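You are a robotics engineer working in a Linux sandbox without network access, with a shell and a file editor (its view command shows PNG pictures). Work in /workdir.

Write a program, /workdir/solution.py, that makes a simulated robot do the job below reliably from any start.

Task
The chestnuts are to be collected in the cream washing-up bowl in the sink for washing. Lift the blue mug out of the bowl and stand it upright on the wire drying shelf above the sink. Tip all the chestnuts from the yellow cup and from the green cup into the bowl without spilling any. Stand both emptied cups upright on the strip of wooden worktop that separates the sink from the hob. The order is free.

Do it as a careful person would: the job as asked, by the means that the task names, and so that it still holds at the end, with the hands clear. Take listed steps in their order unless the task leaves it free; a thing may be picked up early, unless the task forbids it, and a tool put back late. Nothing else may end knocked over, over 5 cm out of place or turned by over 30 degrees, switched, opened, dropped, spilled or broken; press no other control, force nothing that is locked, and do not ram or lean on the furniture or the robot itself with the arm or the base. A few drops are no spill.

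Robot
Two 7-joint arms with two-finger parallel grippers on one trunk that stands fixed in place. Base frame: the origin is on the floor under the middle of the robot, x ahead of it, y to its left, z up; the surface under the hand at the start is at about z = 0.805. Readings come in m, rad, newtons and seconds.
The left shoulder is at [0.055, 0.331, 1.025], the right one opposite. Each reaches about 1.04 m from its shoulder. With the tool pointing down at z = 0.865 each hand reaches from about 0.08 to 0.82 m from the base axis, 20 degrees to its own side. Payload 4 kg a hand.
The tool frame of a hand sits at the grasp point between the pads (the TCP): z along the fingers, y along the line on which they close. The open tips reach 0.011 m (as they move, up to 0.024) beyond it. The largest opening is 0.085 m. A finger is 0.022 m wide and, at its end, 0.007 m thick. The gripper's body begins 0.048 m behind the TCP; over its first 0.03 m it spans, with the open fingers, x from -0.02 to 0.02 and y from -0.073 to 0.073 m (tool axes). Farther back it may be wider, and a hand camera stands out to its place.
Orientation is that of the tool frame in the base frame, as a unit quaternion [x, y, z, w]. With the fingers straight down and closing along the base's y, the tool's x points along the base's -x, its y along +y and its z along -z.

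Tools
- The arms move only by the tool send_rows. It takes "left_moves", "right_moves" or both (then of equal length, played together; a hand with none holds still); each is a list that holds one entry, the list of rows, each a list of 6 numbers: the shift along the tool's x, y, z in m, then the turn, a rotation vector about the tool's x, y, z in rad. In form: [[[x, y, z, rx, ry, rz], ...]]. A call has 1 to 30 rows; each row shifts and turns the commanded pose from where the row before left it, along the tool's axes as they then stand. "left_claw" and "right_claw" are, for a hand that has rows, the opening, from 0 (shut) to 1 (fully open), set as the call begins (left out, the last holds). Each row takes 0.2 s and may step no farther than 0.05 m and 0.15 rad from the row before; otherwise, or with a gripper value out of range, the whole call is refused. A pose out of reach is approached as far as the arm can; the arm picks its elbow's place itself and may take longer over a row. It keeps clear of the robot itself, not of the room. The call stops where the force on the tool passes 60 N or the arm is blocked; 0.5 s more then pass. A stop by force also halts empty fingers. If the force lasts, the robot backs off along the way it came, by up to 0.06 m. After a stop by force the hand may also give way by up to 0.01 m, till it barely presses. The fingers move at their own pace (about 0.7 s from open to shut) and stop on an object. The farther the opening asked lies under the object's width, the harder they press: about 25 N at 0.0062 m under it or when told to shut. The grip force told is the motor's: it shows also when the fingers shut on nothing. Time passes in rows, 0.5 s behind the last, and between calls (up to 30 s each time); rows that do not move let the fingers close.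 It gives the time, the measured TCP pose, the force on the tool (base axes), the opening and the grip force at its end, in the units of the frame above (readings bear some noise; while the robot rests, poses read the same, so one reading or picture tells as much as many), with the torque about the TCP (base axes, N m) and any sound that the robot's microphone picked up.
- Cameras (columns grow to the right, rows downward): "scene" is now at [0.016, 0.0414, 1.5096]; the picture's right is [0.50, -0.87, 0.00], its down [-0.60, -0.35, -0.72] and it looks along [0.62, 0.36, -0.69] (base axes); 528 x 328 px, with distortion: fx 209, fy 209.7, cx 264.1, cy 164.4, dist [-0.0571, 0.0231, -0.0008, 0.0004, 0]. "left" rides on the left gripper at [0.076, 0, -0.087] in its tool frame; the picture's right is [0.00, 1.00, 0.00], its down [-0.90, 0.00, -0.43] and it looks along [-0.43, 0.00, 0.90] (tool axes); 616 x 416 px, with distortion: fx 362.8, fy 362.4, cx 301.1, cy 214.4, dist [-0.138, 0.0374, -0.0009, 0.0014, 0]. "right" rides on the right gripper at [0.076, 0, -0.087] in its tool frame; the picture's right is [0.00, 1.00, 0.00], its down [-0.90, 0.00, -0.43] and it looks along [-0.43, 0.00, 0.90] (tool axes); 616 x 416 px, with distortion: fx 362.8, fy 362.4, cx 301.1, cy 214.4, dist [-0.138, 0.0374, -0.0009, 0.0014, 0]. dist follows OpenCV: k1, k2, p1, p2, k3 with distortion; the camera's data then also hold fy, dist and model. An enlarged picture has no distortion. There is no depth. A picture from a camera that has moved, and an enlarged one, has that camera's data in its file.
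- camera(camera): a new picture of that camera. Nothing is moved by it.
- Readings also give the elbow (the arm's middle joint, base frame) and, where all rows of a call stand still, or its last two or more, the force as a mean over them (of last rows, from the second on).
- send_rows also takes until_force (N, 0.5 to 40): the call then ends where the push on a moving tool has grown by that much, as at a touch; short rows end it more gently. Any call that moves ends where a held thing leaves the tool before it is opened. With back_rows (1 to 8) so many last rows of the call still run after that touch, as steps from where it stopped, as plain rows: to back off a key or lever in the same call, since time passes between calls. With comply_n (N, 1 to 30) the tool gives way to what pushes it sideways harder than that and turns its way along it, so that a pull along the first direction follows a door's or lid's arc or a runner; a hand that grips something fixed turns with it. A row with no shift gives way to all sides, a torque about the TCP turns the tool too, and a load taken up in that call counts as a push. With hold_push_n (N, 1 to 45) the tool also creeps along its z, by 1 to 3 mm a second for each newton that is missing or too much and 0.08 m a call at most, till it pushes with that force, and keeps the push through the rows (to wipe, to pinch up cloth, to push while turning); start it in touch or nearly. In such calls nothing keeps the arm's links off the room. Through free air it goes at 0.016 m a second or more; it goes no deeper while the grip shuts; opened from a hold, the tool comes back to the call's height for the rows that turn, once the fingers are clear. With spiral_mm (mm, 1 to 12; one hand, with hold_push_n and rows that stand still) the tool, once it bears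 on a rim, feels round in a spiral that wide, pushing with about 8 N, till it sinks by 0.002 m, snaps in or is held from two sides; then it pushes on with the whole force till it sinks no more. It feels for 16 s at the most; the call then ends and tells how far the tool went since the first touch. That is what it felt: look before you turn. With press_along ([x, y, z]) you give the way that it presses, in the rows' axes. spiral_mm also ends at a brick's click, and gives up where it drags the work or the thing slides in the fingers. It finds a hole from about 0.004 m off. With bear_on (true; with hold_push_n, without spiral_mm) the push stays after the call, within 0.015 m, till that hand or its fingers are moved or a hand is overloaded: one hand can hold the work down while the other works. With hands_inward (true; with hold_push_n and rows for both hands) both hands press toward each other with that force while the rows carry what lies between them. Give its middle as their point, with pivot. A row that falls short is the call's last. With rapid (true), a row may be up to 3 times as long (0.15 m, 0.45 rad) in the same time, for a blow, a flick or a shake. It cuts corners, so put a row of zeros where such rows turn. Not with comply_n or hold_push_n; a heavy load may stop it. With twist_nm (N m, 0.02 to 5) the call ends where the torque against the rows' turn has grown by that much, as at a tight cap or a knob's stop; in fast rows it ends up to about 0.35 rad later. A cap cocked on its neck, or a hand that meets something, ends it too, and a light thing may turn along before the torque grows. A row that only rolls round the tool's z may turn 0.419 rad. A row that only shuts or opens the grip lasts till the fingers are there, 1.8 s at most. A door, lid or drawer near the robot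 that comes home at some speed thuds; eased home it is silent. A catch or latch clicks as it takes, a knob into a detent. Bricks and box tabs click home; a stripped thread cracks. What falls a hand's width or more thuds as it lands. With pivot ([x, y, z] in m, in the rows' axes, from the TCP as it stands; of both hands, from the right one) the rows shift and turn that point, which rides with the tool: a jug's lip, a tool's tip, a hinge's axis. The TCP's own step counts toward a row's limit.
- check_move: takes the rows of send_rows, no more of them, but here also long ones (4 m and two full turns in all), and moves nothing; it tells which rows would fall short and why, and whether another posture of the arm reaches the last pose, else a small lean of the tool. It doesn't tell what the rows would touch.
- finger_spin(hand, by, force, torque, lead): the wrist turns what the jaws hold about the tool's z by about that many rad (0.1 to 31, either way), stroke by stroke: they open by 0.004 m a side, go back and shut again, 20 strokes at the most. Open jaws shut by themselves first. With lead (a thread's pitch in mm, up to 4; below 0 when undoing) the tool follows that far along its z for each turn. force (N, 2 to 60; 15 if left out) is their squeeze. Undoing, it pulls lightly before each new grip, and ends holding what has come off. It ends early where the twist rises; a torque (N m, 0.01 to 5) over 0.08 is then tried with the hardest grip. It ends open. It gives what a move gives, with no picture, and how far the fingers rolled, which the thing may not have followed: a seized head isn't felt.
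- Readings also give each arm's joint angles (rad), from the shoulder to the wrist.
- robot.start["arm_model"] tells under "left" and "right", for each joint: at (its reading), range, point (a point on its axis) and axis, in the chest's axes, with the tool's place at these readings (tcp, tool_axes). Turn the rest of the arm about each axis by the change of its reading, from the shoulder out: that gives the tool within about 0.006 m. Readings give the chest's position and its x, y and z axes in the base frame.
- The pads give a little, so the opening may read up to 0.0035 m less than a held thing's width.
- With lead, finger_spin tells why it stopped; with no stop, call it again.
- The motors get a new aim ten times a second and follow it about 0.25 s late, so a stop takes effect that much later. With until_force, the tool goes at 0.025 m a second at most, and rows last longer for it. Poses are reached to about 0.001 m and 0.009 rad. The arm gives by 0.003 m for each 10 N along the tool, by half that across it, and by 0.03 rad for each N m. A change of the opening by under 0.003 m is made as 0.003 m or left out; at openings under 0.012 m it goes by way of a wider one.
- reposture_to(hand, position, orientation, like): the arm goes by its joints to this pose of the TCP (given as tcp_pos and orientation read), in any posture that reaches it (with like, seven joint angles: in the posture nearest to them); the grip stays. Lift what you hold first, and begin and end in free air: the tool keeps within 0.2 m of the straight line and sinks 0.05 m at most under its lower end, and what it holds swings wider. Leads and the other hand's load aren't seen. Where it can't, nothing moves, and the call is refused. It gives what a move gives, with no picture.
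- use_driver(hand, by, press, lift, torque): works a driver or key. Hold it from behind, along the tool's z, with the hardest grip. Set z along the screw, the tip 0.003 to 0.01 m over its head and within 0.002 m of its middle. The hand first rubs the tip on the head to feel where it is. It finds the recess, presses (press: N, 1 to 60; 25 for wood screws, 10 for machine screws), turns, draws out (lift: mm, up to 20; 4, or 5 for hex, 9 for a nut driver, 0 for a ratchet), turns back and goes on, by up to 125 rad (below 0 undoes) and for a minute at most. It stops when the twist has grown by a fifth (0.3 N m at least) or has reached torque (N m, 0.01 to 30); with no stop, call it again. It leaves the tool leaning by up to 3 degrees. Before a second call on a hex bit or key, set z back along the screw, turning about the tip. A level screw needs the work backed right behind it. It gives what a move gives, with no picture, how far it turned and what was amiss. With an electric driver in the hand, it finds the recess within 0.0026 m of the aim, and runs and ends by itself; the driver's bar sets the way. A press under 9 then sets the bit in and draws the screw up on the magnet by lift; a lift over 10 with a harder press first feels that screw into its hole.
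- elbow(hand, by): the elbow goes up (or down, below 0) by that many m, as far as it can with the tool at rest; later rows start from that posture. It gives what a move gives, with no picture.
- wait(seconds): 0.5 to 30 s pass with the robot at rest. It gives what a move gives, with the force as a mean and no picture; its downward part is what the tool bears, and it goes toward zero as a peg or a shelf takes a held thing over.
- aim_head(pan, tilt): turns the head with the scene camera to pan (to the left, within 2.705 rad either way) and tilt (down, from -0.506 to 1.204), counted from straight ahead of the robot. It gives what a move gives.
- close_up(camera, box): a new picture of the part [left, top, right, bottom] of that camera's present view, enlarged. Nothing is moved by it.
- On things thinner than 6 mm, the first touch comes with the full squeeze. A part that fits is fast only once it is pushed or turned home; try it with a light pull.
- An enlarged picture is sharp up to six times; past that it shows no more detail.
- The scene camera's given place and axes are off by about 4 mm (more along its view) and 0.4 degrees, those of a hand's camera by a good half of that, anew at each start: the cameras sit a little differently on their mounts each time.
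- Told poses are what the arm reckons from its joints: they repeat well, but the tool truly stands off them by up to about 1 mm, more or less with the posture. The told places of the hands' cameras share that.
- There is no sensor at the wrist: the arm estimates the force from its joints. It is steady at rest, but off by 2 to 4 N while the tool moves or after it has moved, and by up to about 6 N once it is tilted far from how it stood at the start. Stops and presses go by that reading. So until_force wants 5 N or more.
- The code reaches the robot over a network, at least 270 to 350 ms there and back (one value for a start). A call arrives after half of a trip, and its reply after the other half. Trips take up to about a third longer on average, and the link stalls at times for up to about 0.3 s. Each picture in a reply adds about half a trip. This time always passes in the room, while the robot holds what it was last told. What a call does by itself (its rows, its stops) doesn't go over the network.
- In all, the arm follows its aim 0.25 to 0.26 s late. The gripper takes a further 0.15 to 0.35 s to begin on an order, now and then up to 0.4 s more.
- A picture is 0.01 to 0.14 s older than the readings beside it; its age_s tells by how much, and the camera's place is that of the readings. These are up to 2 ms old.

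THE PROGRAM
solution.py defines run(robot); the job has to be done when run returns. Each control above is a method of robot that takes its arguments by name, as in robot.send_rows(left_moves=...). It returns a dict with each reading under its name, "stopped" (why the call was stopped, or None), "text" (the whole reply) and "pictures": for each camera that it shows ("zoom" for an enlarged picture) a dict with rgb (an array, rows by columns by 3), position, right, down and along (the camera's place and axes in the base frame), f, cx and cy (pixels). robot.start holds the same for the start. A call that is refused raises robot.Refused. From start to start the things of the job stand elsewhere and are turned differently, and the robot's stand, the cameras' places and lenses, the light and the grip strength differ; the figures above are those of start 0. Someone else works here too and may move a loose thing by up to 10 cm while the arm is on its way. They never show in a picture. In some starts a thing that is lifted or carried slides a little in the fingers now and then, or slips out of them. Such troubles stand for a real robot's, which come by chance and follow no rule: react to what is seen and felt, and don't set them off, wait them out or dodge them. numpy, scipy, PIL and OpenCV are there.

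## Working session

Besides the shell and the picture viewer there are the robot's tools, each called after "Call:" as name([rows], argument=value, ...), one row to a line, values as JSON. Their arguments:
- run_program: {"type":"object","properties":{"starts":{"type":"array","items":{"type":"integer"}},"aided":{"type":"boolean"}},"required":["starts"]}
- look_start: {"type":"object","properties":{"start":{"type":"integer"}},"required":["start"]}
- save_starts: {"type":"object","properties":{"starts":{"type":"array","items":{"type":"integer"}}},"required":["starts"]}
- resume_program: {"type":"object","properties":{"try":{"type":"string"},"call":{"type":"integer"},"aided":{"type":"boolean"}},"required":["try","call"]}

Start 0 reads:
clock: 0.0
left_tcp_pos: [0.2531, 0.3843, 1.245]
left_orientation: [-0.001, 1.0, 0.0, 0.0]
left_wrist_force: [0.0, 0.0, 0.0]
left_ft_torque: [0.0, 0.0, 0.0]
left_grip_width: 0.0852
left_gripper_force: 0.0
left_joint angles: [-1.468, -0.321, -0.653, 1.384, -0.213, 2.007, -2.395]
left_elbow: [0.0391, 0.1951, 1.423]
right_tcp_pos: [0.3725, 0.0521, 1.2216]
right_orientation: [0.001, 1.0, 0.001, 0.001]
right_wrist_force: [0.0, 0.0, 0.0]
right_ft_torque: [0.0, 0.0, 0.0]
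right_grip_width: 0.0852
right_gripper_force: 0.1
right_joint angles: [0.908, 0.531, 0.07, 0.565, -0.038, 2.044, 2.276]
right_elbow: [0.196, -0.1648, 1.388]
chest position: [0.0001, -0.0001, 1.0246]
chest axes: [[1.0, -0.0002, 0.0], [0.0002, 1.0, 0.0], [0.0, 0.0, 1.0]]
head pan, tilt: [0.522, 0.766]
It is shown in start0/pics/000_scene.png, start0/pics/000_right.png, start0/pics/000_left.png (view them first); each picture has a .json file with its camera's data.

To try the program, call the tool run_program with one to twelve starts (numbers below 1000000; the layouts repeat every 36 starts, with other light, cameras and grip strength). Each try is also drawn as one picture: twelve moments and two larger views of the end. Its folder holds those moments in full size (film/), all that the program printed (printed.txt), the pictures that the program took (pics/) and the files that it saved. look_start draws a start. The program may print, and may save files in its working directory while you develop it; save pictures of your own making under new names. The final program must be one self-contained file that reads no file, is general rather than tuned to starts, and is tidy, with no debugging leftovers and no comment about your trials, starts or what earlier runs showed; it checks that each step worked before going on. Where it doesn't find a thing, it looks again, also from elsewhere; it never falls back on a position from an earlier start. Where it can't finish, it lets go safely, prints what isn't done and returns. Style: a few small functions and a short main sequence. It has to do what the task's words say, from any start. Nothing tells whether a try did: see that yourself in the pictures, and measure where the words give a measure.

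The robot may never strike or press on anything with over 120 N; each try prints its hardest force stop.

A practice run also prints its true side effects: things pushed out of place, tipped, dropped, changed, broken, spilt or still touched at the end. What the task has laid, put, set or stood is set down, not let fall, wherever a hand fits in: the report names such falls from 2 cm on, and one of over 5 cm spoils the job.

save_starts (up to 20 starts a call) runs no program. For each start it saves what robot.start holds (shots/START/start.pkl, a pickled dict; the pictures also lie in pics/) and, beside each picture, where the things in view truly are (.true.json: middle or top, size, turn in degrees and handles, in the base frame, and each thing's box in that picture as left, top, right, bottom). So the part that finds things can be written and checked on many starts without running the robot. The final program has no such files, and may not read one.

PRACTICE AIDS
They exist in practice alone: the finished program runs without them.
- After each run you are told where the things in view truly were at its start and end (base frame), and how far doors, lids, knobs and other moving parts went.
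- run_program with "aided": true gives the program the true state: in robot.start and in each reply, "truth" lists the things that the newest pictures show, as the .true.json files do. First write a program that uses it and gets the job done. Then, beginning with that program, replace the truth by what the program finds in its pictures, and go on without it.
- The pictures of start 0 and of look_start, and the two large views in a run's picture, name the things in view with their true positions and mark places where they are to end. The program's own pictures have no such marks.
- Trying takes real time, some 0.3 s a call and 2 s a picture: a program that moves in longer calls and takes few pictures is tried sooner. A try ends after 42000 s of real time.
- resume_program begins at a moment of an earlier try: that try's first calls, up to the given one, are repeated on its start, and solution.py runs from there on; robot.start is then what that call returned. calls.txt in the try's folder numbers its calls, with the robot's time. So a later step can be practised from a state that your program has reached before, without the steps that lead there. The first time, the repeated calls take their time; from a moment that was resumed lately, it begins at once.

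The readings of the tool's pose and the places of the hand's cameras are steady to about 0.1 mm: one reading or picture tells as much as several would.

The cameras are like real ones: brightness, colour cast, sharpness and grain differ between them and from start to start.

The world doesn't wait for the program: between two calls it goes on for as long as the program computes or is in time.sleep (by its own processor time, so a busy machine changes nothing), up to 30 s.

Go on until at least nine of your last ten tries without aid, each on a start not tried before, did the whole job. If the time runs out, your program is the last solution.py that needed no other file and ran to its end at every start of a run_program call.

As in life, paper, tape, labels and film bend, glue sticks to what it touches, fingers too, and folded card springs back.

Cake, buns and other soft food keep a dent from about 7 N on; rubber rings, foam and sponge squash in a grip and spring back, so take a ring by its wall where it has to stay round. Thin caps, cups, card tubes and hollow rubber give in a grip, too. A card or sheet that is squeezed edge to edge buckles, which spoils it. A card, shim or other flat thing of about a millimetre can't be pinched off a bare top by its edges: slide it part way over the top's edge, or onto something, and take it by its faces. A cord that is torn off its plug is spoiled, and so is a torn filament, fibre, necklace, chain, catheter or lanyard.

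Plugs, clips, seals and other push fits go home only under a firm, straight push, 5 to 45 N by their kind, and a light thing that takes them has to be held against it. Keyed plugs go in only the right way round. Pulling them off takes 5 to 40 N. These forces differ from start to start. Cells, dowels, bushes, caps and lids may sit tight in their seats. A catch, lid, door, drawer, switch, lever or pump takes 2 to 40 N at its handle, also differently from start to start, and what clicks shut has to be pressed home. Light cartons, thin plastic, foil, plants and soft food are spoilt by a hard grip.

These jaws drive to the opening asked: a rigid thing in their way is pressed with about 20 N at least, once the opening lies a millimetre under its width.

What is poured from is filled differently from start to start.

```bash
cd /workdir; ls -laR . | head -50; cat start0/pics/*.json; nproc; free -g; python3 -c "import cv2, scipy, numpy; print(cv2.__version__, scipy.__version__, numpy.__version__)"; pip list 2>/dev/null
```

```text
.:
total 16
drwxr-xr-x  4 agent agent 4096 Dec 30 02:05 .
drwxr-xr-x 22 root  root  4096 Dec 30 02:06 ..
drwxr-xr-x  2 agent agent 4096 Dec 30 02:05 pics
drwxr-xr-x  3 agent agent 4096 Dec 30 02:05 start0

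./pics:
total 8
drwxr-xr-x 2 agent agent 4096 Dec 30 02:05 .
drwxr-xr-x 4 agent agent 4096 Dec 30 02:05 ..

./start0:
total 12
drwxr-xr-x 3 agent agent 4096 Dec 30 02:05 .
drwxr-xr-x 4 agent agent 4096 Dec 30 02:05 ..
drwxr-xr-x 2 agent agent 4096 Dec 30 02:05 pics

./start0/pics:
total 980
drwxr-xr-x 2 agent agent   4096 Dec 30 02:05 .
drwxr-xr-x 3 agent agent   4096 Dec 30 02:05 ..
-rw-r--r-- 1 agent agent    272 Jan  1  1970 000_left.json
-rw-r--r-- 1 agent agent 336687 Jan  1  1970 000_left.png
-rw-r--r-- 1 agent agent    273 Jan  1  1970 000_right.json
-rw-r--r-- 1 agent agent 375912 Jan  1  1970 000_right.png
-rw-r--r-- 1 agent agent    276 Jan  1  1970 000_scene.json
-rw-r--r-- 1 agent agent 264842 Jan  1  1970 000_scene.png
{"position": [0.1777, 0.3839, 1.3321], "right": [-0.0009, 1.0, 0.0009], "down": [0.9031, 0.0004, 0.4294], "along": [0.4294, 0.0011, -0.9031], "f": 362.8, "cx": 301.1, "cy": 214.4, "fy": 362.4, "dist": [-0.138, 0.0374, -0.0009, 0.0014, 0], "model": "radial", "age_s": 0.02}{"position": [0.2973, 0.0513, 1.3081], "right": [0.0021, 1.0, 0.0014], "down": [0.9022, -0.0025, 0.4313], "along": [0.4313, 0.0004, -0.9022], "f": 362.8, "cx": 301.1, "cy": 214.4, "fy": 362.4, "dist": [-0.138, 0.0374, -0.0009, 0.0014, 0], "model": "radial", "age_s": 0.021}{"position": [0.016, 0.0414, 1.5096], "right": [0.4981, -0.8671, 0.0], "down": [-0.6014, -0.3454, -0.7204], "along": [0.6247, 0.3588, -0.6935], "f": 209.0, "cx": 264.1, "cy": 164.4, "fy": 209.7, "dist": [-0.0571, 0.0231, -0.0008, 0.0004, 0], "model": "radial", "age_s": 0.032}2
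               total        used        free      shared  buff/cache   available
Mem:               3           0           3           0           0           3
Swap:              0           0           0
4.12.0 1.16.1 2.3.5
```

View /workdir/start0/pics/000_scene.png

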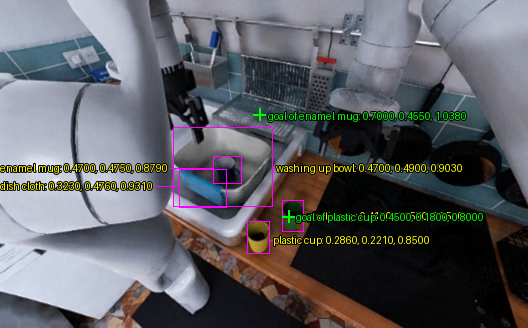

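View /workdir/start0/pics/000_right.png

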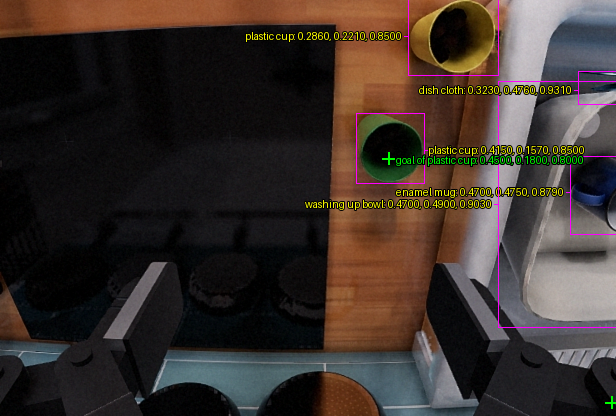

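View /workdir/start0/pics/000_left.png

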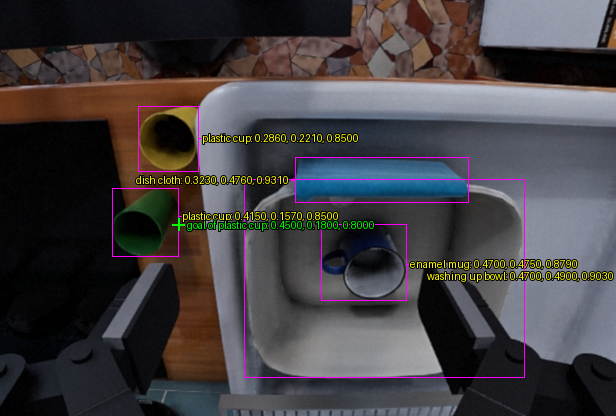

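Call:
save_starts(starts=[0,1,2,3,4,5,6,7,8,9,10,11,12,13,14,15,16,17,18,19])

```text
shots/0: start.pkl, pics/000_scene.true.json, pics/000_right.true.json, pics/000_left.true.json
shots/1: start.pkl, pics/000_scene.true.json, pics/000_right.true.json, pics/000_left.true.json
shots/2: start.pkl, pics/000_scene.true.json, pics/000_right.true.json, pics/000_left.true.json
shots/3: start.pkl, pics/000_scene.true.json, pics/000_right.true.json, pics/000_left.true.json
shots/4: start.pkl, pics/000_scene.true.json, pics/000_right.true.json, pics/000_left.true.json
shots/5: start.pkl, pics/000_scene.true.json, pics/000_right.true.json, pics/000_left.true.json
shots/6: start.pkl, pics/000_scene.true.json, pics/000_right.true.json, pics/000_left.true.json
shots/7: start.pkl, pics/000_scene.true.json, pics/000_right.true.json, pics/000_left.true.json
shots/8: start.pkl, pics/000_scene.true.json, pics/000_right.true.json, pics/000_left.true.json
shots/9: start.pkl, pics/000_scene.true.json, pics/000_right.true.json, pics/000_left.true.json
shots/10: start.pkl, pics/000_scene.true.json, pics/000_right.true.json, pics/000_left.true.json
shots/11: start.pkl, pics/000_scene.true.json, pics/000_right.true.json, pics/000_left.true.json
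shots/12: start.pkl, pics/000_scene.true.json, pics/000_right.true.json, pics/000_left.true.json
shots/13: start.pkl, pics/000_scene.true.json, pics/000_right.true.json, pics/000_left.true.json
shots/14: start.pkl, pics/000_scene.true.json, pics/000_right.true.json, pics/000_left.true.json
shots/15: start.pkl, pics/000_scene.true.json, pics/000_right.true.json, pics/000_left.true.json
shots/16: start.pkl, pics/000_scene.true.json, pics/000_right.true.json, pics/000_left.true.json
shots/17: start.pkl, pics/000_scene.true.json, pics/000_right.true.json, pics/000_left.true.json
shots/18: start.pkl, pics/000_scene.true.json, pics/000_right.true.json, pics/000_left.true.json
shots/19: start.pkl, pics/000_scene.true.json, pics/000_right.true.json, pics/000_left.true.json
```

Call:
look_start(start=1)

```text
clock: 0.0
left_tcp_pos: [0.3575, 0.1167, 1.2212]
left_orientation: [0.0, 1.0, 0.0, 0.0]
left_wrist_force: [0.0, 0.0, 0.0]
left_ft_torque: [0.0, 0.0, 0.0]
left_grip_width: 0.0853
left_gripper_force: 0.0
left_joint angles: [0.564, 0.157, -0.07, 1.124, 0.012, 1.861, 2.512]
left_elbow: [0.1179, 0.2998, 1.4399]
right_tcp_pos: [0.3282, -0.1841, 1.221]
right_orientation: [-0.001, 1.0, 0.0, 0.0]
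right_wrist_force: [0.0, 0.0, 0.0]
right_ft_torque: [0.0, 0.0, 0.0]
right_grip_width: 0.0853
right_gripper_force: 0.0
right_joint angles: [0.546, 0.005, 0.052, 1.292, 0.0, 1.843, 2.649]
right_elbow: [0.0651, -0.3331, 1.4461]
chest position: [-0.0001, -0.0, 1.0248]
chest axes: [[1.0, -0.0002, 0.0], [0.0002, 1.0, 0.0], [0.0, 0.0, 1.0]]
head pan, tilt: [0.124, 0.86]
pictures: runs/002_start1/pics/000_scene.png, runs/002_start1/pics/000_right.png, runs/002_start1/pics/000_left.png
```

Call:
save_starts(starts=[20,21,22,23,24,25,26,27,28,29,30,31,32,33,34,35])

```text
shots/20: start.pkl, pics/000_scene.true.json, pics/000_right.true.json, pics/000_left.true.json
shots/21: start.pkl, pics/000_scene.true.json, pics/000_right.true.json, pics/000_left.true.json
shots/22: start.pkl, pics/000_scene.true.json, pics/000_right.true.json, pics/000_left.true.json
shots/23: start.pkl, pics/000_scene.true.json, pics/000_right.true.json, pics/000_left.true.json
shots/24: start.pkl, pics/000_scene.true.json, pics/000_right.true.json, pics/000_left.true.json
shots/25: start.pkl, pics/000_scene.true.json, pics/000_right.true.json, pics/000_left.true.json
shots/26: start.pkl, pics/000_scene.true.json, pics/000_right.true.json, pics/000_left.true.json
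shots/27: start.pkl, pics/000_scene.true.json, pics/000_right.true.json, pics/000_left.true.json
shots/28: start.pkl, pics/000_scene.true.json, pics/000_right.true.json, pics/000_left.true.json
shots/29: start.pkl, pics/000_scene.true.json, pics/000_right.true.json, pics/000_left.true.json
shots/30: start.pkl, pics/000_scene.true.json, pics/000_right.true.json, pics/000_left.true.json
shots/31: start.pkl, pics/000_scene.true.json, pics/000_right.true.json, pics/000_left.true.json
shots/32: start.pkl, pics/000_scene.true.json, pics/000_right.true.json, pics/000_left.true.json
shots/33: start.pkl, pics/000_scene.true.json, pics/000_right.true.json, pics/000_left.true.json
shots/34: start.pkl, pics/000_scene.true.json, pics/000_right.true.json, pics/000_left.true.json
shots/35: start.pkl, pics/000_scene.true.json, pics/000_right.true.json, pics/000_left.true.json
```

```bash
cd /workdir; cat shots/0/pics/000_scene.true.json; echo; cat shots/0/pics/000_left.true.json; python3 - <<'E'
import pickle
s=pickle.load(open('shots/0/start.pkl','rb'))
for k,v in s.items():
    if k=='pictures':
        for c,p in v.items(): print(c,{a:(b.shape if a=='rgb' else b) for a,b in p.items()})
    else: print(k,':',v)
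E
```

```text
{"time_s": 0.0, "things": [{"name": "enamel mug", "centre": [0.47, 0.475, 0.879], "size": [0.118, 0.086, 0.08], "yaw": -90.0, "tilt": 0, "foot_top_z": [0.839, 0.919], "handles": [[0.47, 0.418, 0.89]], "box": [213, 156, 241, 183]}, {"name": "drying shelf", "top": [0.7, 0.455, 1.038], "size": [0.32, 0.2], "yaw": -90.0}, {"name": "plastic cup", "centre": [0.286, 0.221, 0.85], "size": [0.074, 0.072, 0.1], "yaw": -2.0, "tilt": 0, "foot_top_z": [0.8, 0.9], "box": [247, 221, 269, 253]}, {"name": "washing up bowl", "centre": [0.47, 0.49, 0.903], "size": [0.339, 0.3, 0.136], "yaw": -90.0, "tilt": 0, "foot_top_z": [0.835, 0.971], "box": [173, 127, 272, 206]}, {"name": "worktop next to the sink", "top": [0.45, 0.18, 0.8], "size": [0.14, 0.38], "yaw": -90.0}, {"name": "plastic cup", "centre": [0.415, 0.157, 0.85], "size": [0.074, 0.072, 0.1], "yaw": -3.0, "tilt": 0, "foot_top_z": [0.8, 0.9], "box": [282, 200, 303, 231]}, {"name": "dish cloth", "centre": [0.323, 0.476, 0.931], "corners": [[0.333, 0.38, 0.917], [0.335, 0.567, 0.932], [0.318, 0.574, 0.883], [0.314, 0.381, 0.951]], "top_z": 0.973, "own_corners": [[0.318, 0.574, 0.883], [0.315, 0.385, 0.874], [0.332, 0.379, 0.909], [0.327, 0.565, 0.9]], "lies_open": 0.15, "box": [179, 169, 226, 207]}]}
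{"time_s": 0.0, "things": [{"name": "enamel mug", "centre": [0.47, 0.475, 0.879], "size": [0.118, 0.086, 0.08], "yaw": -90.0, "tilt": 0, "foot_top_z": [0.839, 0.919], "handles": [[0.47, 0.418, 0.89]], "box": [321, 224, 406, 300]}, {"name": "drying shelf", "top": [0.7, 0.455, 1.038], "size": [0.32, 0.2], "yaw": -90.0}, {"name": "plastic cup", "centre": [0.286, 0.221, 0.85], "size": [0.074, 0.072, 0.1], "yaw": -2.0, "tilt": 0, "foot_top_z": [0.8, 0.9], "box": [138, 106, 198, 171]}, {"name": "washing up bowl", "centre": [0.47, 0.49, 0.903], "size": [0.339, 0.3, 0.136], "yaw": -90.0, "tilt": 0, "foot_top_z": [0.835, 0.971], "box": [244, 179, 524, 377]}, {"name": "worktop next to the sink", "top": [0.45, 0.18, 0.8], "size": [0.14, 0.38], "yaw": -90.0}, {"name": "plastic cup", "centre": [0.415, 0.157, 0.85], "size": [0.074, 0.072, 0.1], "yaw": -3.0, "tilt": 0, "foot_top_z": [0.8, 0.9], "box": [112, 188, 178, 256]}, {"name": "dish cloth", "centre": [0.323, 0.476, 0.931], "corners": [[0.333, 0.38, 0.917], [0.335, 0.567, 0.932], [0.318, 0.574, 0.883], [0.314, 0.381, 0.951]], "top_z": 0.973, "own_corners": [[0.318, 0.574, 0.883], [0.315, 0.385, 0.874], [0.332, 0.379, 0.909], [0.327, 0.565, 0.9]], "lies_open": 0.15, "box": [295, 157, 468, 202]}]}stopped : None
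text : clock: 0.0
left_tcp_pos: [0.2531, 0.3843, 1.245]
left_orientation: [-0.001, 1.0, 0.0, 0.0]
left_wrist_force: [0.0, 0.0, 0.0]
left_ft_torque: [0.0, 0.0, 0.0]
left_grip_width: 0.0852
left_gripper_force: 0.0
left_joint angles: [-1.468, -0.321, -0.653, 1.384, -0.213, 2.007, -2.395]
left_elbow: [0.0391, 0.1951, 1.423]
right_tcp_pos: [0.3725, 0.0521, 1.2216]
right_orientation: [0.001, 1.0, 0.001, 0.001]
right_wrist_force: [0.0, 0.0, 0.0]
right_ft_torque: [0.0, 0.0, 0.0]
right_grip_width: 0.0852
right_gripper_force: 0.1
right_joint angles: [0.908, 0.531, 0.07, 0.565, -0.038, 2.044, 2.276]
right_elbow: [0.196, -0.1648, 1.388]
chest position: [0.0001, -0.0001, 1.0246]
chest axes: [[1.0, -0.0002, 0.0], [0.0002, 1.0, 0.0], [0.0, 0.0, 1.0]]
head pan, tilt: [0.522, 0.766]
clock : 0.0
left_tcp_pos : [0.2531, 0.3843, 1.245]
left_orientation : [-0.001, 1.0, 0.0, 0.0]
left_wrist_force : [0.0, 0.0, 0.0]
left_ft_torque : [0.0, 0.0, 0.0]
left_grip_width : 0.0852
left_gripper_force : 0.0
left_joint angles : [-1.468, -0.321, -0.653, 1.384, -0.213, 2.007, -2.395]
left_elbow : [0.0391, 0.1951, 1.423]
right_tcp_pos : [0.3725, 0.0521, 1.2216]
right_orientation : [0.001, 1.0, 0.001, 0.001]
right_wrist_force : [0.0, 0.0, 0.0]
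right_ft_torque : [0.0, 0.0, 0.0]
right_grip_width : 0.0852
right_gripper_force : 0.1
right_joint angles : [0.908, 0.531, 0.07, 0.565, -0.038, 2.044, 2.276]
right_elbow : [0.196, -0.1648, 1.388]
chest position : [0.0001, -0.0001, 1.0246]
chest axes : [[1.0, -0.0002, 0.0], [0.0002, 1.0, 0.0], [0.0, 0.0, 1.0]]
head pan, tilt : [0.522, 0.766]
scene {'position': array([0.016 , 0.0414, 1.5096]), 'right': array([ 0.4981, -0.8671,  0.    ]), 'down': array([-0.6014, -0.3454, -0.7204]), 'along': array([ 0.6247,  0.3588, -0.6935]), 'f': 209.0, 'cx': 264.1, 'cy': 164.4, 'fy': 209.7, 'dist': array([-0.0571,  0.0231, -0.0008,  0.0004,  0.    ]), 'model': 'radial', 'age_s': 0.032, 'rgb': (328, 528, 3)}
right {'position': array([0.2973, 0.0513, 1.3081]), 'right': array([0.0021, 1.    , 0.0014]), 'down': array([ 0.9022, -0.0025,  0.4313]), 'along': array([ 4.313e-01,  4.000e-04, -9.022e-01]), 'f': 362.8, 'cx': 301.1, 'cy': 214.4, 'fy': 362.4, 'dist': array([-0.138 ,  0.0374, -0.0009,  0.0014,  0.    ]), 'model': 'radial', 'age_s': 0.021, 'rgb': (416, 616, 3)}
left {'position': array([0.1777, 0.3839, 1.3321]), 'right': array([-9.e-04,  1.e+00,  9.e-04]), 'down': array([9.031e-01, 4.000e-04, 4.294e-01]), 'along': array([ 0.4294,  0.0011, -0.9031]), 'f': 362.8, 'cx': 301.1, 'cy': 214.4, 'fy': 362.4, 'dist': array([-0.138 ,  0.0374, -0.0009,  0.0014,  0.    ]), 'model': 'radial', 'age_s': 0.02, 'rgb': (416, 616, 3)}
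arm_model : {'left': {'at': [-1.46712, -0.32149, -0.6524, 1.3844, -0.21345, 2.00661, -2.39494], 'range': [[-3.05433, 3.05433], [-2.19911, 2.19911], [-3.05433, 3.05433], [0.03491, 2.53073], [-3.05433, 3.05433], [-2.04204, 2.04204], [-3.05433, 3.05433]], 'point': [[0.06, 0.33, -0.1284], [0.0547, 0.3306, 0.0], [0.0414, 0.2651, 0.1996], [0.0392, 0.1948, 0.398], [0.1823, 0.3192, 0.4848], [0.2527, 0.3844, 0.5296], [0.2529, 0.3843, 0.3622]], 'axis': [[0.0, 0.0, -1.0], [-0.9946, 0.1035, 0.0], [-0.0327, -0.3143, 0.9487], [-0.7307, 0.6551, 0.1919], [0.664, 0.6168, 0.4226], [-0.6806, 0.7327, -0.0001], [0.0004, 0.0003, -1.0]], 'slides': [False, False, False, False, False, False, False], 'tcp': [0.253, 0.3844, 0.2201], 'tool_axes': [[-1.0, -0.0019, -0.0004], [-0.0019, 1.0, 0.0003], [0.0004, 0.0003, -1.0]]}, 'right': {'at': [0.90722, 0.53023, 0.07034, 0.56584, -0.0391, 2.04396, 2.27626], 'range': [[-3.05433, 3.05433], [-2.19911, 2.19911], [-3.05433, 3.05433], [0.03491, 2.53073], [-3.05433, 3.05433], [-2.04204, 2.04204], [-3.05433, 3.05433]], 'point': [[0.06, -0.33, -0.1284], [0.0642, -0.3333, 0.0], [0.1348, -0.2534, 0.1815], [0.1956, -0.1654, 0.3628], [0.311, -0.0201, 0.4579], [0.372, 0.0516, 0.5064], [0.3722, 0.052, 0.339]], 'axis': [[0.0, 0.0, 1.0], [-0.7878, 0.616, 0.0], [-0.3115, -0.3984, -0.8627], [-0.7485, 0.6622, -0.0355], [-0.5768, -0.6766, -0.4578], [-0.7607, 0.6491, -0.0008], [-0.0021, -0.0012, 1.0]], 'slides': [False, False, False, False, False, False, False], 'tcp': [0.3725, 0.0521, 0.1969], 'tool_axes': [[-1.0, 0.001, -0.0021], [0.001, 1.0, 0.0012], [0.0021, 0.0012, -1.0]]}}
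```

View /workdir/runs/002_start1/pics/000_scene.png

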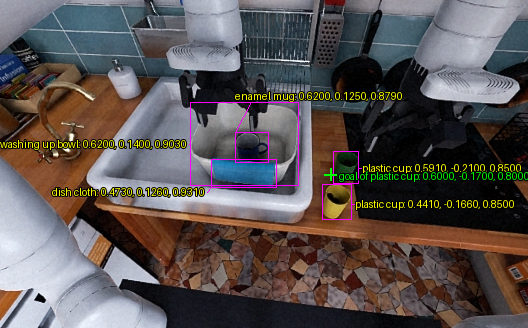

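```bash
cd /workdir; python3 - <<'E'
import pickle,json,glob
import numpy as np
np.set_printoptions(precision=3,suppress=True,linewidth=200)
for i in range(36):
    s=pickle.load(open(f'shots/{i}/start.pkl','rb'))
    th={}
    for f in glob.glob(f'shots/{i}/pics/*.true.json'):
        for t in json.load(open(f))['things']:
            key=(t['name'],tuple(t.get('centre',t.get('top'))))
            th[key]=t
    print('==',i,'L',s['left_tcp_pos'],'R',s['right_tcp_pos'],s['head pan, tilt'])
    out=[]
    for k,t in sorted(th.items()):
        out.append(f"{t['name'][:9]} {k[1]} y{t.get('yaw')}"+(f" sz{t.get('size')}" if i<3 else '')+(f" h{t['handles']}" if 'handles' in t else ''))
    print('   ',' | '.join(out))
E
```

```text
== 0 L [0.2531, 0.3843, 1.245] R [0.3725, 0.0521, 1.2216] [0.522, 0.766]
    dish clot (0.323, 0.476, 0.931) yNone szNone | drying sh (0.7, 0.455, 1.038) y-90.0 sz[0.32, 0.2] | enamel mu (0.47, 0.475, 0.879) y-90.0 sz[0.118, 0.086, 0.08] h[[0.47, 0.418, 0.89]] | plastic c (0.286, 0.221, 0.85) y-2.0 sz[0.074, 0.072, 0.1] | plastic c (0.415, 0.157, 0.85) y-3.0 sz[0.074, 0.072, 0.1] | washing u (0.47, 0.49, 0.903) y-90.0 sz[0.339, 0.3, 0.136] | worktop n (0.45, 0.18, 0.8) y-90.0 sz[0.14, 0.38]
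== 1 L [0.3575, 0.1167, 1.2212] R [0.3282, -0.1841, 1.221] [0.124, 0.86]
    dish clot (0.473, 0.126, 0.931) yNone szNone | enamel mu (0.62, 0.125, 0.879) y-90.0 sz[0.118, 0.086, 0.08] h[[0.62, 0.068, 0.89]] | plastic c (0.441, -0.166, 0.85) y-117.0 sz[0.074, 0.072, 0.1] | plastic c (0.591, -0.21, 0.85) y88.0 sz[0.074, 0.072, 0.1] | washing u (0.62, 0.14, 0.903) y-90.0 sz[0.339, 0.3, 0.136] | worktop n (0.6, -0.17, 0.8) y-90.0 sz[0.14, 0.38]
== 2 L [0.3138, 0.3361, 1.2208] R [0.3765, 0.0062, 1.2211] [0.424, 0.852]
    dish clot (0.373, 0.426, 0.931) yNone szNone | drying sh (0.75, 0.405, 1.038) y-90.0 sz[0.32, 0.2] | enamel mu (0.52, 0.425, 0.879) y-90.0 sz[0.118, 0.086, 0.08] h[[0.52, 0.368, 0.89]] | plastic c (0.389, 0.17, 0.85) y-44.0 sz[0.074, 0.072, 0.1] | plastic c (0.571, 0.152, 0.85) y-103.0 sz[0.074, 0.072, 0.1] | washing u (0.52, 0.44, 0.903) y-90.0 sz[0.339, 0.3, 0.136] | worktop n (0.5, 0.13, 0.8) y-90.0 sz[0.14, 0.38]
== 3 L [0.3167, 0.2032, 1.2208] R [0.3687, -0.0756, 1.2205] [0.389, 0.881]
    box grate (0.8, 0.033, 1.161) y-90.0 h[[0.8, 0.033, 1.266]] | dish clot (0.323, 0.276, 0.931) yNone | drying sh (0.7, 0.255, 1.038) y-90.0 | enamel mu (0.47, 0.275, 0.879) y-90.0 h[[0.47, 0.218, 0.89]] | pan rail  (0.809, -0.118, 1.279) yNone h[[0.816, -0.118, 1.306]] | plastic c (0.49, -0.01, 0.85) y-21.0 | plastic c (0.636, 0.028, 0.85) y-36.0 | sink rail (0.685, 0.255, 1.036) yNone h[[0.589, 0.25, 1.035]] | washing u (0.47, 0.29, 0.903) y-90.0 | worktop n (0.45, -0.02, 0.8) y-90.0
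== 4 L [0.3575, 0.1157, 1.2212] R [0.3404, -0.1595, 1.2209] [0.056, 0.916]
    dish clot (0.323, 0.176, 0.931) yNone | drying sh (0.7, 0.155, 1.038) y-90.0 | enamel mu (0.47, 0.175, 0.879) y-90.0 h[[0.47, 0.118, 0.89]] | plastic c (0.281, -0.171, 0.85) y71.0 | plastic c (0.488, -0.105, 0.85) y48.0 | sink rail (0.685, 0.155, 1.036) yNone h[[0.589, 0.15, 1.035]] | washing u (0.47, 0.19, 0.903) y-90.0 | worktop n (0.45, -0.12, 0.8) y-90.0
== 5 L [0.3601, 0.1087, 1.221] R [0.3443, -0.1516, 1.2208] [-0.016, 0.885]
    dish clot (0.423, 0.126, 0.931) yNone | enamel mu (0.57, 0.125, 0.879) y-90.0 h[[0.57, 0.068, 0.89]] | plastic c (0.395, -0.153, 0.85) y116.0 | plastic c (0.565, -0.162, 0.85) y121.0 | washing u (0.57, 0.14, 0.903) y-90.0 | worktop n (0.55, -0.17, 0.8) y-90.0
== 6 L [0.3493, 0.1382, 1.2205] R [0.3423, -0.1561, 1.2551] [0.194, 0.67]
    dish clot (0.472, 0.126, 0.931) yNone | drying sh (0.85, 0.105, 1.038) y-90.0 | enamel mu (0.62, 0.125, 0.879) y-90.0 h[[0.62, 0.068, 0.89]] | plastic c (0.58, -0.176, 0.85) y21.0 | plastic c (0.7, -0.186, 0.85) y-66.0 | washing u (0.62, 0.14, 0.903) y-90.0 | worktop n (0.6, -0.17, 0.8) y-90.0
== 7 L [0.3608, 0.1047, 1.2206] R [0.332, -0.1768, 1.2438] [0.093, 0.915]
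    dish clot (0.473, 0.176, 0.931) yNone | enamel mu (0.62, 0.175, 0.879) y-90.0 h[[0.62, 0.118, 0.89]] | plastic c (0.401, -0.109, 0.85) y174.0 | plastic c (0.744, -0.157, 0.85) y43.0 | washing u (0.62, 0.19, 0.903) y-90.0 | worktop n (0.6, -0.12, 0.8) y-90.0
== 8 L [0.3377, 0.1653, 1.2211] R [0.3482, -0.1425, 1.2416] [0.344, 0.934]
    dish clot (0.323, 0.176, 0.931) yNone | drying sh (0.7, 0.155, 1.038) y-90.0 | enamel mu (0.47, 0.175, 0.879) y-90.0 h[[0.47, 0.118, 0.89]] | plastic c (0.321, -0.111, 0.85) y144.0 | plastic c (0.642, -0.104, 0.85) y-73.0 | sink rail (0.685, 0.155, 1.036) yNone h[[0.589, 0.15, 1.035]] | washing u (0.47, 0.19, 0.903) y-90.0 | worktop n (0.45, -0.12, 0.8) y-90.0
== 9 L [0.3068, 0.4486, 1.2208] R [0.3749, 0.0314, 1.2213] [0.763, 0.874]
    dish clot (0.323, 0.476, 0.931) yNone | drying sh (0.7, 0.455, 1.038) y-90.0 | enamel mu (0.47, 0.475, 0.879) y-90.0 h[[0.47, 0.418, 0.89]] | plastic c (0.272, 0.207, 0.85) y63.0 | plastic c (0.437, 0.219, 0.85) y-142.0 | sink rail (0.685, 0.455, 1.036) yNone h[[0.589, 0.45, 1.035]] | washing u (0.47, 0.49, 0.903) y-90.0 | worktop n (0.45, 0.18, 0.8) y-90.0
== 10 L [0.3731, 0.0485, 1.2212] R [0.3089, -0.2136, 1.2213] [-0.148, 0.77]
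    dish clot (0.473, 0.076, 0.931) yNone | enamel mu (0.62, 0.075, 0.879) y-90.0 h[[0.62, 0.018, 0.89]] | plastic c (0.413, -0.26, 0.85) y-60.0 | plastic c (0.639, -0.221, 0.85) y136.0 | washing u (0.62, 0.09, 0.903) y-90.0 | worktop n (0.6, -0.22, 0.8) y-90.0
== 11 L [0.3245, 0.1902, 1.2211] R [0.3539, -0.1281, 1.2213] [0.145, 0.86]
    dish clot (0.373, 0.226, 0.931) yNone | drying sh (0.75, 0.205, 1.038) y-90.0 | enamel mu (0.52, 0.225, 0.879) y-90.0 h[[0.52, 0.168, 0.89]] | plastic c (0.495, -0.02, 0.85) y125.0 | plastic c (0.674, -0.083, 0.85) y125.0 | washing u (0.52, 0.24, 0.903) y-90.0 | worktop n (0.5, -0.07, 0.8) y-90.0
== 12 L [0.3393, 0.1636, 1.2209] R [0.3382, -0.1648, 1.2211] [0.344, 0.888]
    dish clot (0.423, 0.176, 0.931) yNone | drying sh (0.8, 0.155, 1.038) y-90.0 | enamel mu (0.57, 0.175, 0.879) y-90.0 h[[0.57, 0.118, 0.89]] | plastic c (0.363, -0.149, 0.85) y-56.0 | plastic c (0.592, -0.067, 0.85) y-30.0 | washing u (0.57, 0.19, 0.903) y-90.0 | worktop n (0.55, -0.12, 0.8) y-90.0
== 13 L [0.3424, 0.4217, 1.2211] R [0.3764, 0.0059, 1.2212] [0.375, 0.761]
    dish clot (0.423, 0.476, 0.931) yNone | drying sh (0.8, 0.455, 1.038) y-90.0 | enamel mu (0.57, 0.475, 0.879) y-90.0 h[[0.57, 0.418, 0.89]] | plastic c (0.473, 0.223, 0.85) y149.0 | plastic c (0.732, 0.177, 0.85) y-103.0 | washing u (0.57, 0.49, 0.903) y-90.0 | worktop n (0.55, 0.18, 0.8) y-90.0
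== 14 L [0.3589, 0.1124, 1.221] R [0.3309, -0.1788, 1.2526] [0.023, 0.784]
    dish clot (0.523, 0.176, 0.931) yNone | drying sh (0.9, 0.155, 1.038) y-90.0 | enamel mu (0.67, 0.175, 0.879) y-90.0 h[[0.67, 0.118, 0.89]] | plastic c (0.628, -0.099, 0.85) y120.0 | plastic c (0.756, -0.151, 0.85) y74.0 | washing u (0.67, 0.19, 0.903) y-90.0
== 15 L [0.3569, 0.1191, 1.2207] R [0.3515, -0.1344, 1.2209] [0.412, 0.929]
    dish clot (0.323, 0.176, 0.931) yNone | drying sh (0.7, 0.155, 1.038) y-90.0 | enamel mu (0.47, 0.175, 0.879) y-90.0 h[[0.47, 0.118, 0.89]] | plastic c (0.324, -0.095, 0.85) y-62.0 | plastic c (0.502, -0.09, 0.85) y146.0 | sink rail (0.685, 0.155, 1.036) yNone h[[0.589, 0.15, 1.035]] | washing u (0.47, 0.19, 0.903) y-90.0 | worktop n (0.45, -0.12, 0.8) y-90.0
== 16 L [0.3711, 0.0615, 1.2211] R [0.3257, -0.1882, 1.2208] [0.063, 0.792]
    dish clot (0.523, 0.076, 0.931) yNone | enamel mu (0.67, 0.075, 0.879) y-90.0 h[[0.67, 0.018, 0.89]] | plastic c (0.489, -0.241, 0.85) y150.0 | plastic c (0.762, -0.219, 0.85) y-71.0 | washing u (0.67, 0.09, 0.903) y-90.0 | worktop n (0.65, -0.22, 0.8) y-90.0
== 17 L [0.3324, 0.3179, 1.2212] R [0.3757, -0.0176, 1.221] [0.33, 0.911]
    dish clot (0.322, 0.376, 0.931) yNone | drying sh (0.7, 0.355, 1.038) y-90.0 | enamel mu (0.47, 0.375, 0.879) y-90.0 h[[0.47, 0.318, 0.89]] | plastic c (0.41, 0.114, 0.85) y165.0 | plastic c (0.631, 0.097, 0.85) y-110.0 | sink rail (0.685, 0.355, 1.036) yNone h[[0.589, 0.35, 1.035]] | washing u (0.47, 0.39, 0.903) y-90.0 | worktop n (0.45, 0.08, 0.8) y-90.0
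== 18 L [0.3471, 0.1449, 1.2201] R [0.348, -0.1432, 1.2209] [0.075, 0.827]
    dish clot (0.423, 0.176, 0.931) yNone | drying sh (0.8, 0.155, 1.038) y-90.0 | enamel mu (0.57, 0.175, 0.879) y-90.0 h[[0.57, 0.118, 0.89]] | plastic c (0.479, -0.132, 0.85) y-159.0 | plastic c (0.642, -0.114, 0.85) y99.0 | washing u (0.57, 0.19, 0.903) y-90.0 | worktop n (0.55, -0.12, 0.8) y-90.0
== 19 L [0.332, 0.3184, 1.2486] R [0.3762, -0.0061, 1.221] [0.358, 0.798]
    box grate (0.8, 0.133, 1.161) y-90.0 h[[0.8, 0.133, 1.266]] | dish clot (0.323, 0.376, 0.931) yNone | drying sh (0.7, 0.355, 1.038) y-90.0 | enamel mu (0.47, 0.375, 0.879) y-90.0 h[[0.47, 0.318, 0.89]] | plastic c (0.387, 0.114, 0.85) y121.0 | plastic c (0.633, 0.115, 0.85) y-17.0 | sink rail (0.685, 0.355, 1.036) yNone h[[0.589, 0.35, 1.035]] | washing u (0.47, 0.39, 0.903) y-90.0 | worktop n (0.45, 0.08, 0.8) y-90.0
== 20 L [0.2756, 0.3681, 1.2208] R [0.3757, 0.0187, 1.2211] [0.862, 0.819]
    dish clot (0.373, 0.526, 0.931) yNone | drying sh (0.75, 0.505, 1.038) y-90.0 | enamel mu (0.52, 0.525, 0.879) y-90.0 h[[0.52, 0.468, 0.89]] | plastic c (0.455, 0.275, 0.85) y110.0 | plastic c (0.68, 0.265, 0.85) y7.0 | washing u (0.52, 0.54, 0.903) y-90.0 | worktop n (0.5, 0.23, 0.8) y-90.0
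== 21 L [0.355, 0.1236, 1.2212] R [0.3567, -0.1176, 1.221] [0.182, 0.789]
    dish clot (0.523, 0.176, 0.931) yNone | drying sh (0.9, 0.155, 1.038) y-90.0 | enamel mu (0.67, 0.175, 0.879) y-90.0 h[[0.67, 0.118, 0.89]] | plastic c (0.506, -0.11, 0.85) y35.0 | plastic c (0.745, -0.071, 0.85) y-70.0 | washing u (0.67, 0.19, 0.903) y-90.0 | worktop n (0.65, -0.12, 0.8) y-90.0
== 22 L [0.2984, 0.3501, 1.2211] R [0.3735, 0.0464, 1.2218] [0.658, 0.77]
    dish clot (0.423, 0.476, 0.931) yNone | drying sh (0.8, 0.455, 1.038) y-90.0 | enamel mu (0.57, 0.475, 0.879) y-90.0 h[[0.57, 0.418, 0.89]] | plastic c (0.358, 0.16, 0.85) y-42.0 | plastic c (0.574, 0.23, 0.85) y99.0 | washing u (0.57, 0.49, 0.903) y-90.0 | worktop n (0.55, 0.18, 0.8) y-90.0
== 23 L [0.3421, 0.1568, 1.2212] R [0.3528, -0.1306, 1.2211] [0.192, 0.792]
    dish clot (0.523, 0.176, 0.931) yNone | drying sh (0.9, 0.155, 1.038) y-90.0 | enamel mu (0.67, 0.175, 0.879) y-90.0 h[[0.67, 0.118, 0.89]] | plastic c (0.584, -0.07, 0.85) y160.0 | plastic c (0.826, -0.105, 0.85) y142.0 | washing u (0.67, 0.19, 0.903) y-90.0 | worktop n (0.65, -0.12, 0.8) y-90.0
== 24 L [0.3131, 0.3364, 1.221] R [0.3723, -0.0556, 1.2208] [0.246, 0.906]
    dish clot (0.423, 0.376, 0.931) yNone | drying sh (0.8, 0.355, 1.038) y-90.0 | enamel mu (0.57, 0.375, 0.879) y-90.0 h[[0.57, 0.318, 0.89]] | plastic c (0.513, 0.114, 0.85) y157.0 | plastic c (0.693, 0.112, 0.85) y-40.0 | washing u (0.57, 0.39, 0.903) y-90.0 | worktop n (0.55, 0.08, 0.8) y-90.0
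== 25 L [0.3556, 0.1227, 1.221] R [0.3531, -0.1296, 1.221] [0.374, 0.867]
    dish clot (0.423, 0.176, 0.931) yNone | enamel mu (0.57, 0.175, 0.879) y-90.0 h[[0.57, 0.118, 0.89]] | plastic c (0.437, -0.153, 0.85) y-111.0 | plastic c (0.573, -0.099, 0.85) y-90.0 | washing u (0.57, 0.19, 0.903) y-90.0 | worktop n (0.55, -0.12, 0.8) y-90.0
== 26 L [0.3599, 0.1082, 1.2206] R [0.3173, -0.2025, 1.2211] [0.087, 0.845]
    dish clot (0.523, 0.126, 0.931) yNone | drying sh (0.9, 0.105, 1.038) y-90.0 | enamel mu (0.67, 0.125, 0.879) y-90.0 h[[0.67, 0.068, 0.89]] | plastic c (0.468, -0.226, 0.85) y-6.0 | plastic c (0.846, -0.212, 0.85) y94.0 | washing u (0.67, 0.14, 0.903) y-90.0 | worktop n (0.65, -0.17, 0.8) y-90.0
== 27 L [0.309, 0.3398, 1.242] R [0.3754, 0.0071, 1.221] [0.592, 0.81]
    dish clot (0.473, 0.426, 0.931) yNone | drying sh (0.85, 0.405, 1.038) y-90.0 | enamel mu (0.62, 0.425, 0.879) y-90.0 h[[0.62, 0.368, 0.89]] | plastic c (0.461, 0.174, 0.85) y35.0 | plastic c (0.753, 0.088, 0.85) y-7.0 | washing u (0.62, 0.44, 0.903) y-90.0 | worktop n (0.6, 0.13, 0.8) y-90.0
== 28 L [0.3589, 0.1117, 1.2211] R [0.2905, -0.239, 1.2683] [-0.218, 0.796]
    dish clot (0.472, 0.076, 0.931) yNone | drying sh (0.85, 0.055, 1.038) y-90.0 | enamel mu (0.62, 0.075, 0.879) y-90.0 h[[0.62, 0.018, 0.89]] | plastic c (0.42, -0.233, 0.85) y-168.0 | plastic c (0.63, -0.269, 0.85) y-157.0 | washing u (0.62, 0.09, 0.903) y-90.0 | worktop n (0.6, -0.22, 0.8) y-90.0
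== 29 L [0.4563, 0.0553, 1.2208] R [0.3026, -0.224, 1.221] [0.061, 0.84]
    dish clot (0.473, 0.076, 0.931) yNone | drying sh (0.85, 0.055, 1.038) y-90.0 | enamel mu (0.62, 0.075, 0.879) y-90.0 h[[0.62, 0.018, 0.89]] | plastic c (0.542, -0.257, 0.85) y-81.0 | plastic c (0.738, -0.266, 0.85) y59.0 | sink rail (0.835, 0.055, 1.036) yNone h[[0.739, 0.05, 1.035]] | washing u (0.62, 0.09, 0.903) y-90.0 | worktop n (0.6, -0.22, 0.8) y-90.0
== 30 L [0.3089, 0.2144, 1.2211] R [0.3748, -0.0262, 1.2214] [0.464, 0.82]
    dish clot (0.373, 0.326, 0.931) yNone | enamel mu (0.52, 0.325, 0.879) y-90.0 h[[0.52, 0.268, 0.89]] | plastic c (0.425, 0.065, 0.85) y-121.0 | plastic c (0.577, -0.017, 0.85) y157.0 | washing u (0.52, 0.34, 0.903) y-90.0 | worktop n (0.5, 0.03, 0.8) y-90.0
== 31 L [0.3537, 0.1287, 1.2208] R [0.3328, -0.1758, 1.2539] [0.213, 0.956]
    dish clot (0.323, 0.176, 0.931) yNone | drying sh (0.7, 0.155, 1.038) y-90.0 | enamel mu (0.47, 0.175, 0.879) y-90.0 h[[0.47, 0.118, 0.89]] | plastic c (0.306, -0.093, 0.85) y68.0 | plastic c (0.485, -0.159, 0.85) y-110.0 | sink rail (0.685, 0.155, 1.036) yNone h[[0.589, 0.15, 1.035]] | washing u (0.47, 0.19, 0.903) y-90.0 | worktop n (0.45, -0.12, 0.8) y-90.0
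== 32 L [0.3503, 0.1383, 1.2214] R [0.3547, -0.1247, 1.2205] [0.204, 0.812]
    dish clot (0.423, 0.176, 0.931) yNone | enamel mu (0.57, 0.175, 0.879) y-90.0 h[[0.57, 0.118, 0.89]] | plastic c (0.433, -0.148, 0.85) y-142.0 | plastic c (0.544, -0.07, 0.85) y108.0 | washing u (0.57, 0.19, 0.903) y-90.0 | worktop n (0.55, -0.12, 0.8) y-90.0
== 33 L [0.2764, 0.2553, 1.2756] R [0.3702, -0.0683, 1.2214] [0.356, 0.878]
    dish clot (0.423, 0.376, 0.931) yNone | drying sh (0.8, 0.355, 1.038) y-90.0 | enamel mu (0.57, 0.375, 0.879) y-90.0 h[[0.57, 0.318, 0.89]] | plastic c (0.419, 0.122, 0.85) y173.0 | plastic c (0.731, 0.054, 0.85) y91.0 | washing u (0.57, 0.39, 0.903) y-90.0 | worktop n (0.55, 0.08, 0.8) y-90.0
== 34 L [0.3415, 0.1594, 1.221] R [0.3255, -0.1893, 1.2216] [0.264, 0.817]
    dish clot (0.423, 0.176, 0.931) yNone | drying sh (0.8, 0.155, 1.038) y-90.0 | enamel mu (0.57, 0.175, 0.879) y-90.0 h[[0.57, 0.118, 0.89]] | plastic c (0.489, -0.125, 0.85) y50.0 | plastic c (0.739, -0.167, 0.85) y129.0 | washing u (0.57, 0.19, 0.903) y-90.0 | worktop n (0.55, -0.12, 0.8) y-90.0
== 35 L [0.3219, 0.1938, 1.2211] R [0.3734, -0.0433, 1.2465] [0.124, 0.848]
    box grate (0.8, 0.033, 1.161) y-90.0 h[[0.8, 0.033, 1.266]] | dish clot (0.323, 0.276, 0.931) yNone | drying sh (0.7, 0.255, 1.038) y-90.0 | enamel mu (0.47, 0.275, 0.879) y-90.0 h[[0.47, 0.218, 0.89]] | plastic c (0.252, -0.065, 0.85) y6.0 | plastic c (0.42, 0.006, 0.85) y-62.0 | sink rail (0.685, 0.255, 1.036) yNone h[[0.589, 0.25, 1.035]] | sink rail (0.808, 0.033, 1.287) yNone h[[0.816, 0.033, 1.306]] | washing u (0.47, 0.29, 0.903) y-90.0
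```

```bash
cd /workdir; mkdir -p tmp; python3 - <<'E'
import pickle,json,glob
import numpy as np, cv2
for cam in ['scene','left','right']:
    ims=[]
    for i in range(12):
        s=pickle.load(open(f'shots/{i}/start.pkl','rb'))
        im=s['pictures'][cam]['rgb'][:,:,::-1].copy()
        cv2.putText(im,str(i),(5,25),0,0.8,(0,255,255),2)
        ims.append(im)
    m=np.vstack([np.hstack(ims[r*3:r*3+3]) for r in range(4)])
    cv2.imwrite(f'tmp/m_{cam}.png',m)
    print(m.shape)
for i in range(6):
    s=pickle.load(open(f'shots/{i}/start.pkl','rb'))
    for c,p in s['pictures'].items(): print(i,c,p['rgb'].shape,p['f'],p['cx'],p['cy'],p.get('dist'),p.get('model'), p['position'], p['along'])
E
```

```text
(1312, 1584, 3)
(1664, 1848, 3)
(1664, 1848, 3)
0 scene (328, 528, 3) 209.0 264.1 164.4 [-0.0571  0.0231 -0.0008  0.0004  0.    ] radial [0.016  0.0414 1.5096] [ 0.6247  0.3588 -0.6935]
0 right (416, 616, 3) 362.8 301.1 214.4 [-0.138   0.0374 -0.0009  0.0014  0.    ] radial [0.2973 0.0513 1.3081] [ 4.313e-01  4.000e-04 -9.022e-01]
0 left (416, 616, 3) 362.8 301.1 214.4 [-0.138   0.0374 -0.0009  0.0014  0.    ] radial [0.1777 0.3839 1.3321] [ 0.4294  0.0011 -0.9031]
1 scene (328, 528, 3) 239.7 264.1 164.4 [-0.0571  0.0231 -0.0008  0.0004  0.    ] radial [0.0219 0.0096 1.5019] [ 0.6472  0.0801 -0.7581]
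1 right (416, 616, 3) 362.8 301.1 214.4 [-0.138   0.0374 -0.0009  0.0014  0.    ] radial [ 0.252  -0.1849  1.3073] [ 0.4313  0.001  -0.9023]
1 left (416, 616, 3) 362.8 301.1 214.4 [-0.138   0.0374 -0.0009  0.0014  0.    ] radial [0.2818 0.1164 1.3081] [ 4.309e-01  2.000e-04 -9.024e-01]
2 scene (328, 528, 3) 246.0 264.1 164.4 [-0.0571  0.0231 -0.0008  0.0004  0.    ] radial [0.016  0.0326 1.5027] [ 0.6006  0.2714 -0.7521]
2 right (416, 616, 3) 362.8 301.1 214.4 [-0.138   0.0374 -0.0009  0.0014  0.    ] radial [0.3011 0.0068 1.3075] [ 0.4311  0.0022 -0.9024]
2 left (416, 616, 3) 362.8 301.1 214.4 [-0.138   0.0374 -0.0009  0.0014  0.    ] radial [0.2379 0.3366 1.3079] [ 4.302e-01 -6.000e-04 -9.027e-01]
3 scene (328, 528, 3) 251.7 264.1 164.4 [-0.0571  0.0231 -0.0008  0.0004  0.    ] radial [0.0156 0.0293 1.5003] [ 0.5889  0.241  -0.7714]
3 right (416, 616, 3) 362.8 301.1 214.4 [-0.138   0.0374 -0.0009  0.0014  0.    ] radial [ 0.2922 -0.0752  1.3068] [ 4.293e-01  1.000e-04 -9.032e-01]
3 left (416, 616, 3) 362.8 301.1 214.4 [-0.138   0.0374 -0.0009  0.0014  0.    ] radial [0.2407 0.2031 1.3081] [ 4.305e-01  7.000e-04 -9.026e-01]
4 scene (328, 528, 3) 238.7 264.1 164.4 [-0.0571  0.0231 -0.0008  0.0004  0.    ] radial [0.0193 0.0043 1.4977] [ 0.6085  0.0343 -0.7928]
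4 right (416, 616, 3) 362.8 301.1 214.4 [-0.138   0.0374 -0.0009  0.0014  0.    ] radial [ 0.2641 -0.1606  1.3073] [ 4.307e-01 -8.000e-04 -9.025e-01]
4 left (416, 616, 3) 362.8 301.1 214.4 [-0.138   0.0374 -0.0009  0.0014  0.    ] radial [0.282  0.1152 1.3084] [ 0.4317 -0.0018 -0.902 ]
5 scene (328, 528, 3) 269.1 264.1 164.4 [-0.0571  0.0231 -0.0008  0.0004  0.    ] radial [ 2.12e-02 -1.10e-03  1.50e+00] [ 0.6335 -0.0096 -0.7737]
5 right (416, 616, 3) 362.8 301.1 214.4 [-0.138   0.0374 -0.0009  0.0014  0.    ] radial [ 0.2695 -0.1514  1.3073] [ 4.304e-01  1.000e-04 -9.026e-01]
5 left (416, 616, 3) 362.8 301.1 214.4 [-0.138   0.0374 -0.0009  0.0014  0.    ] radial [0.2848 0.1089 1.3082] [ 4.302e-01  5.000e-04 -9.028e-01]
```

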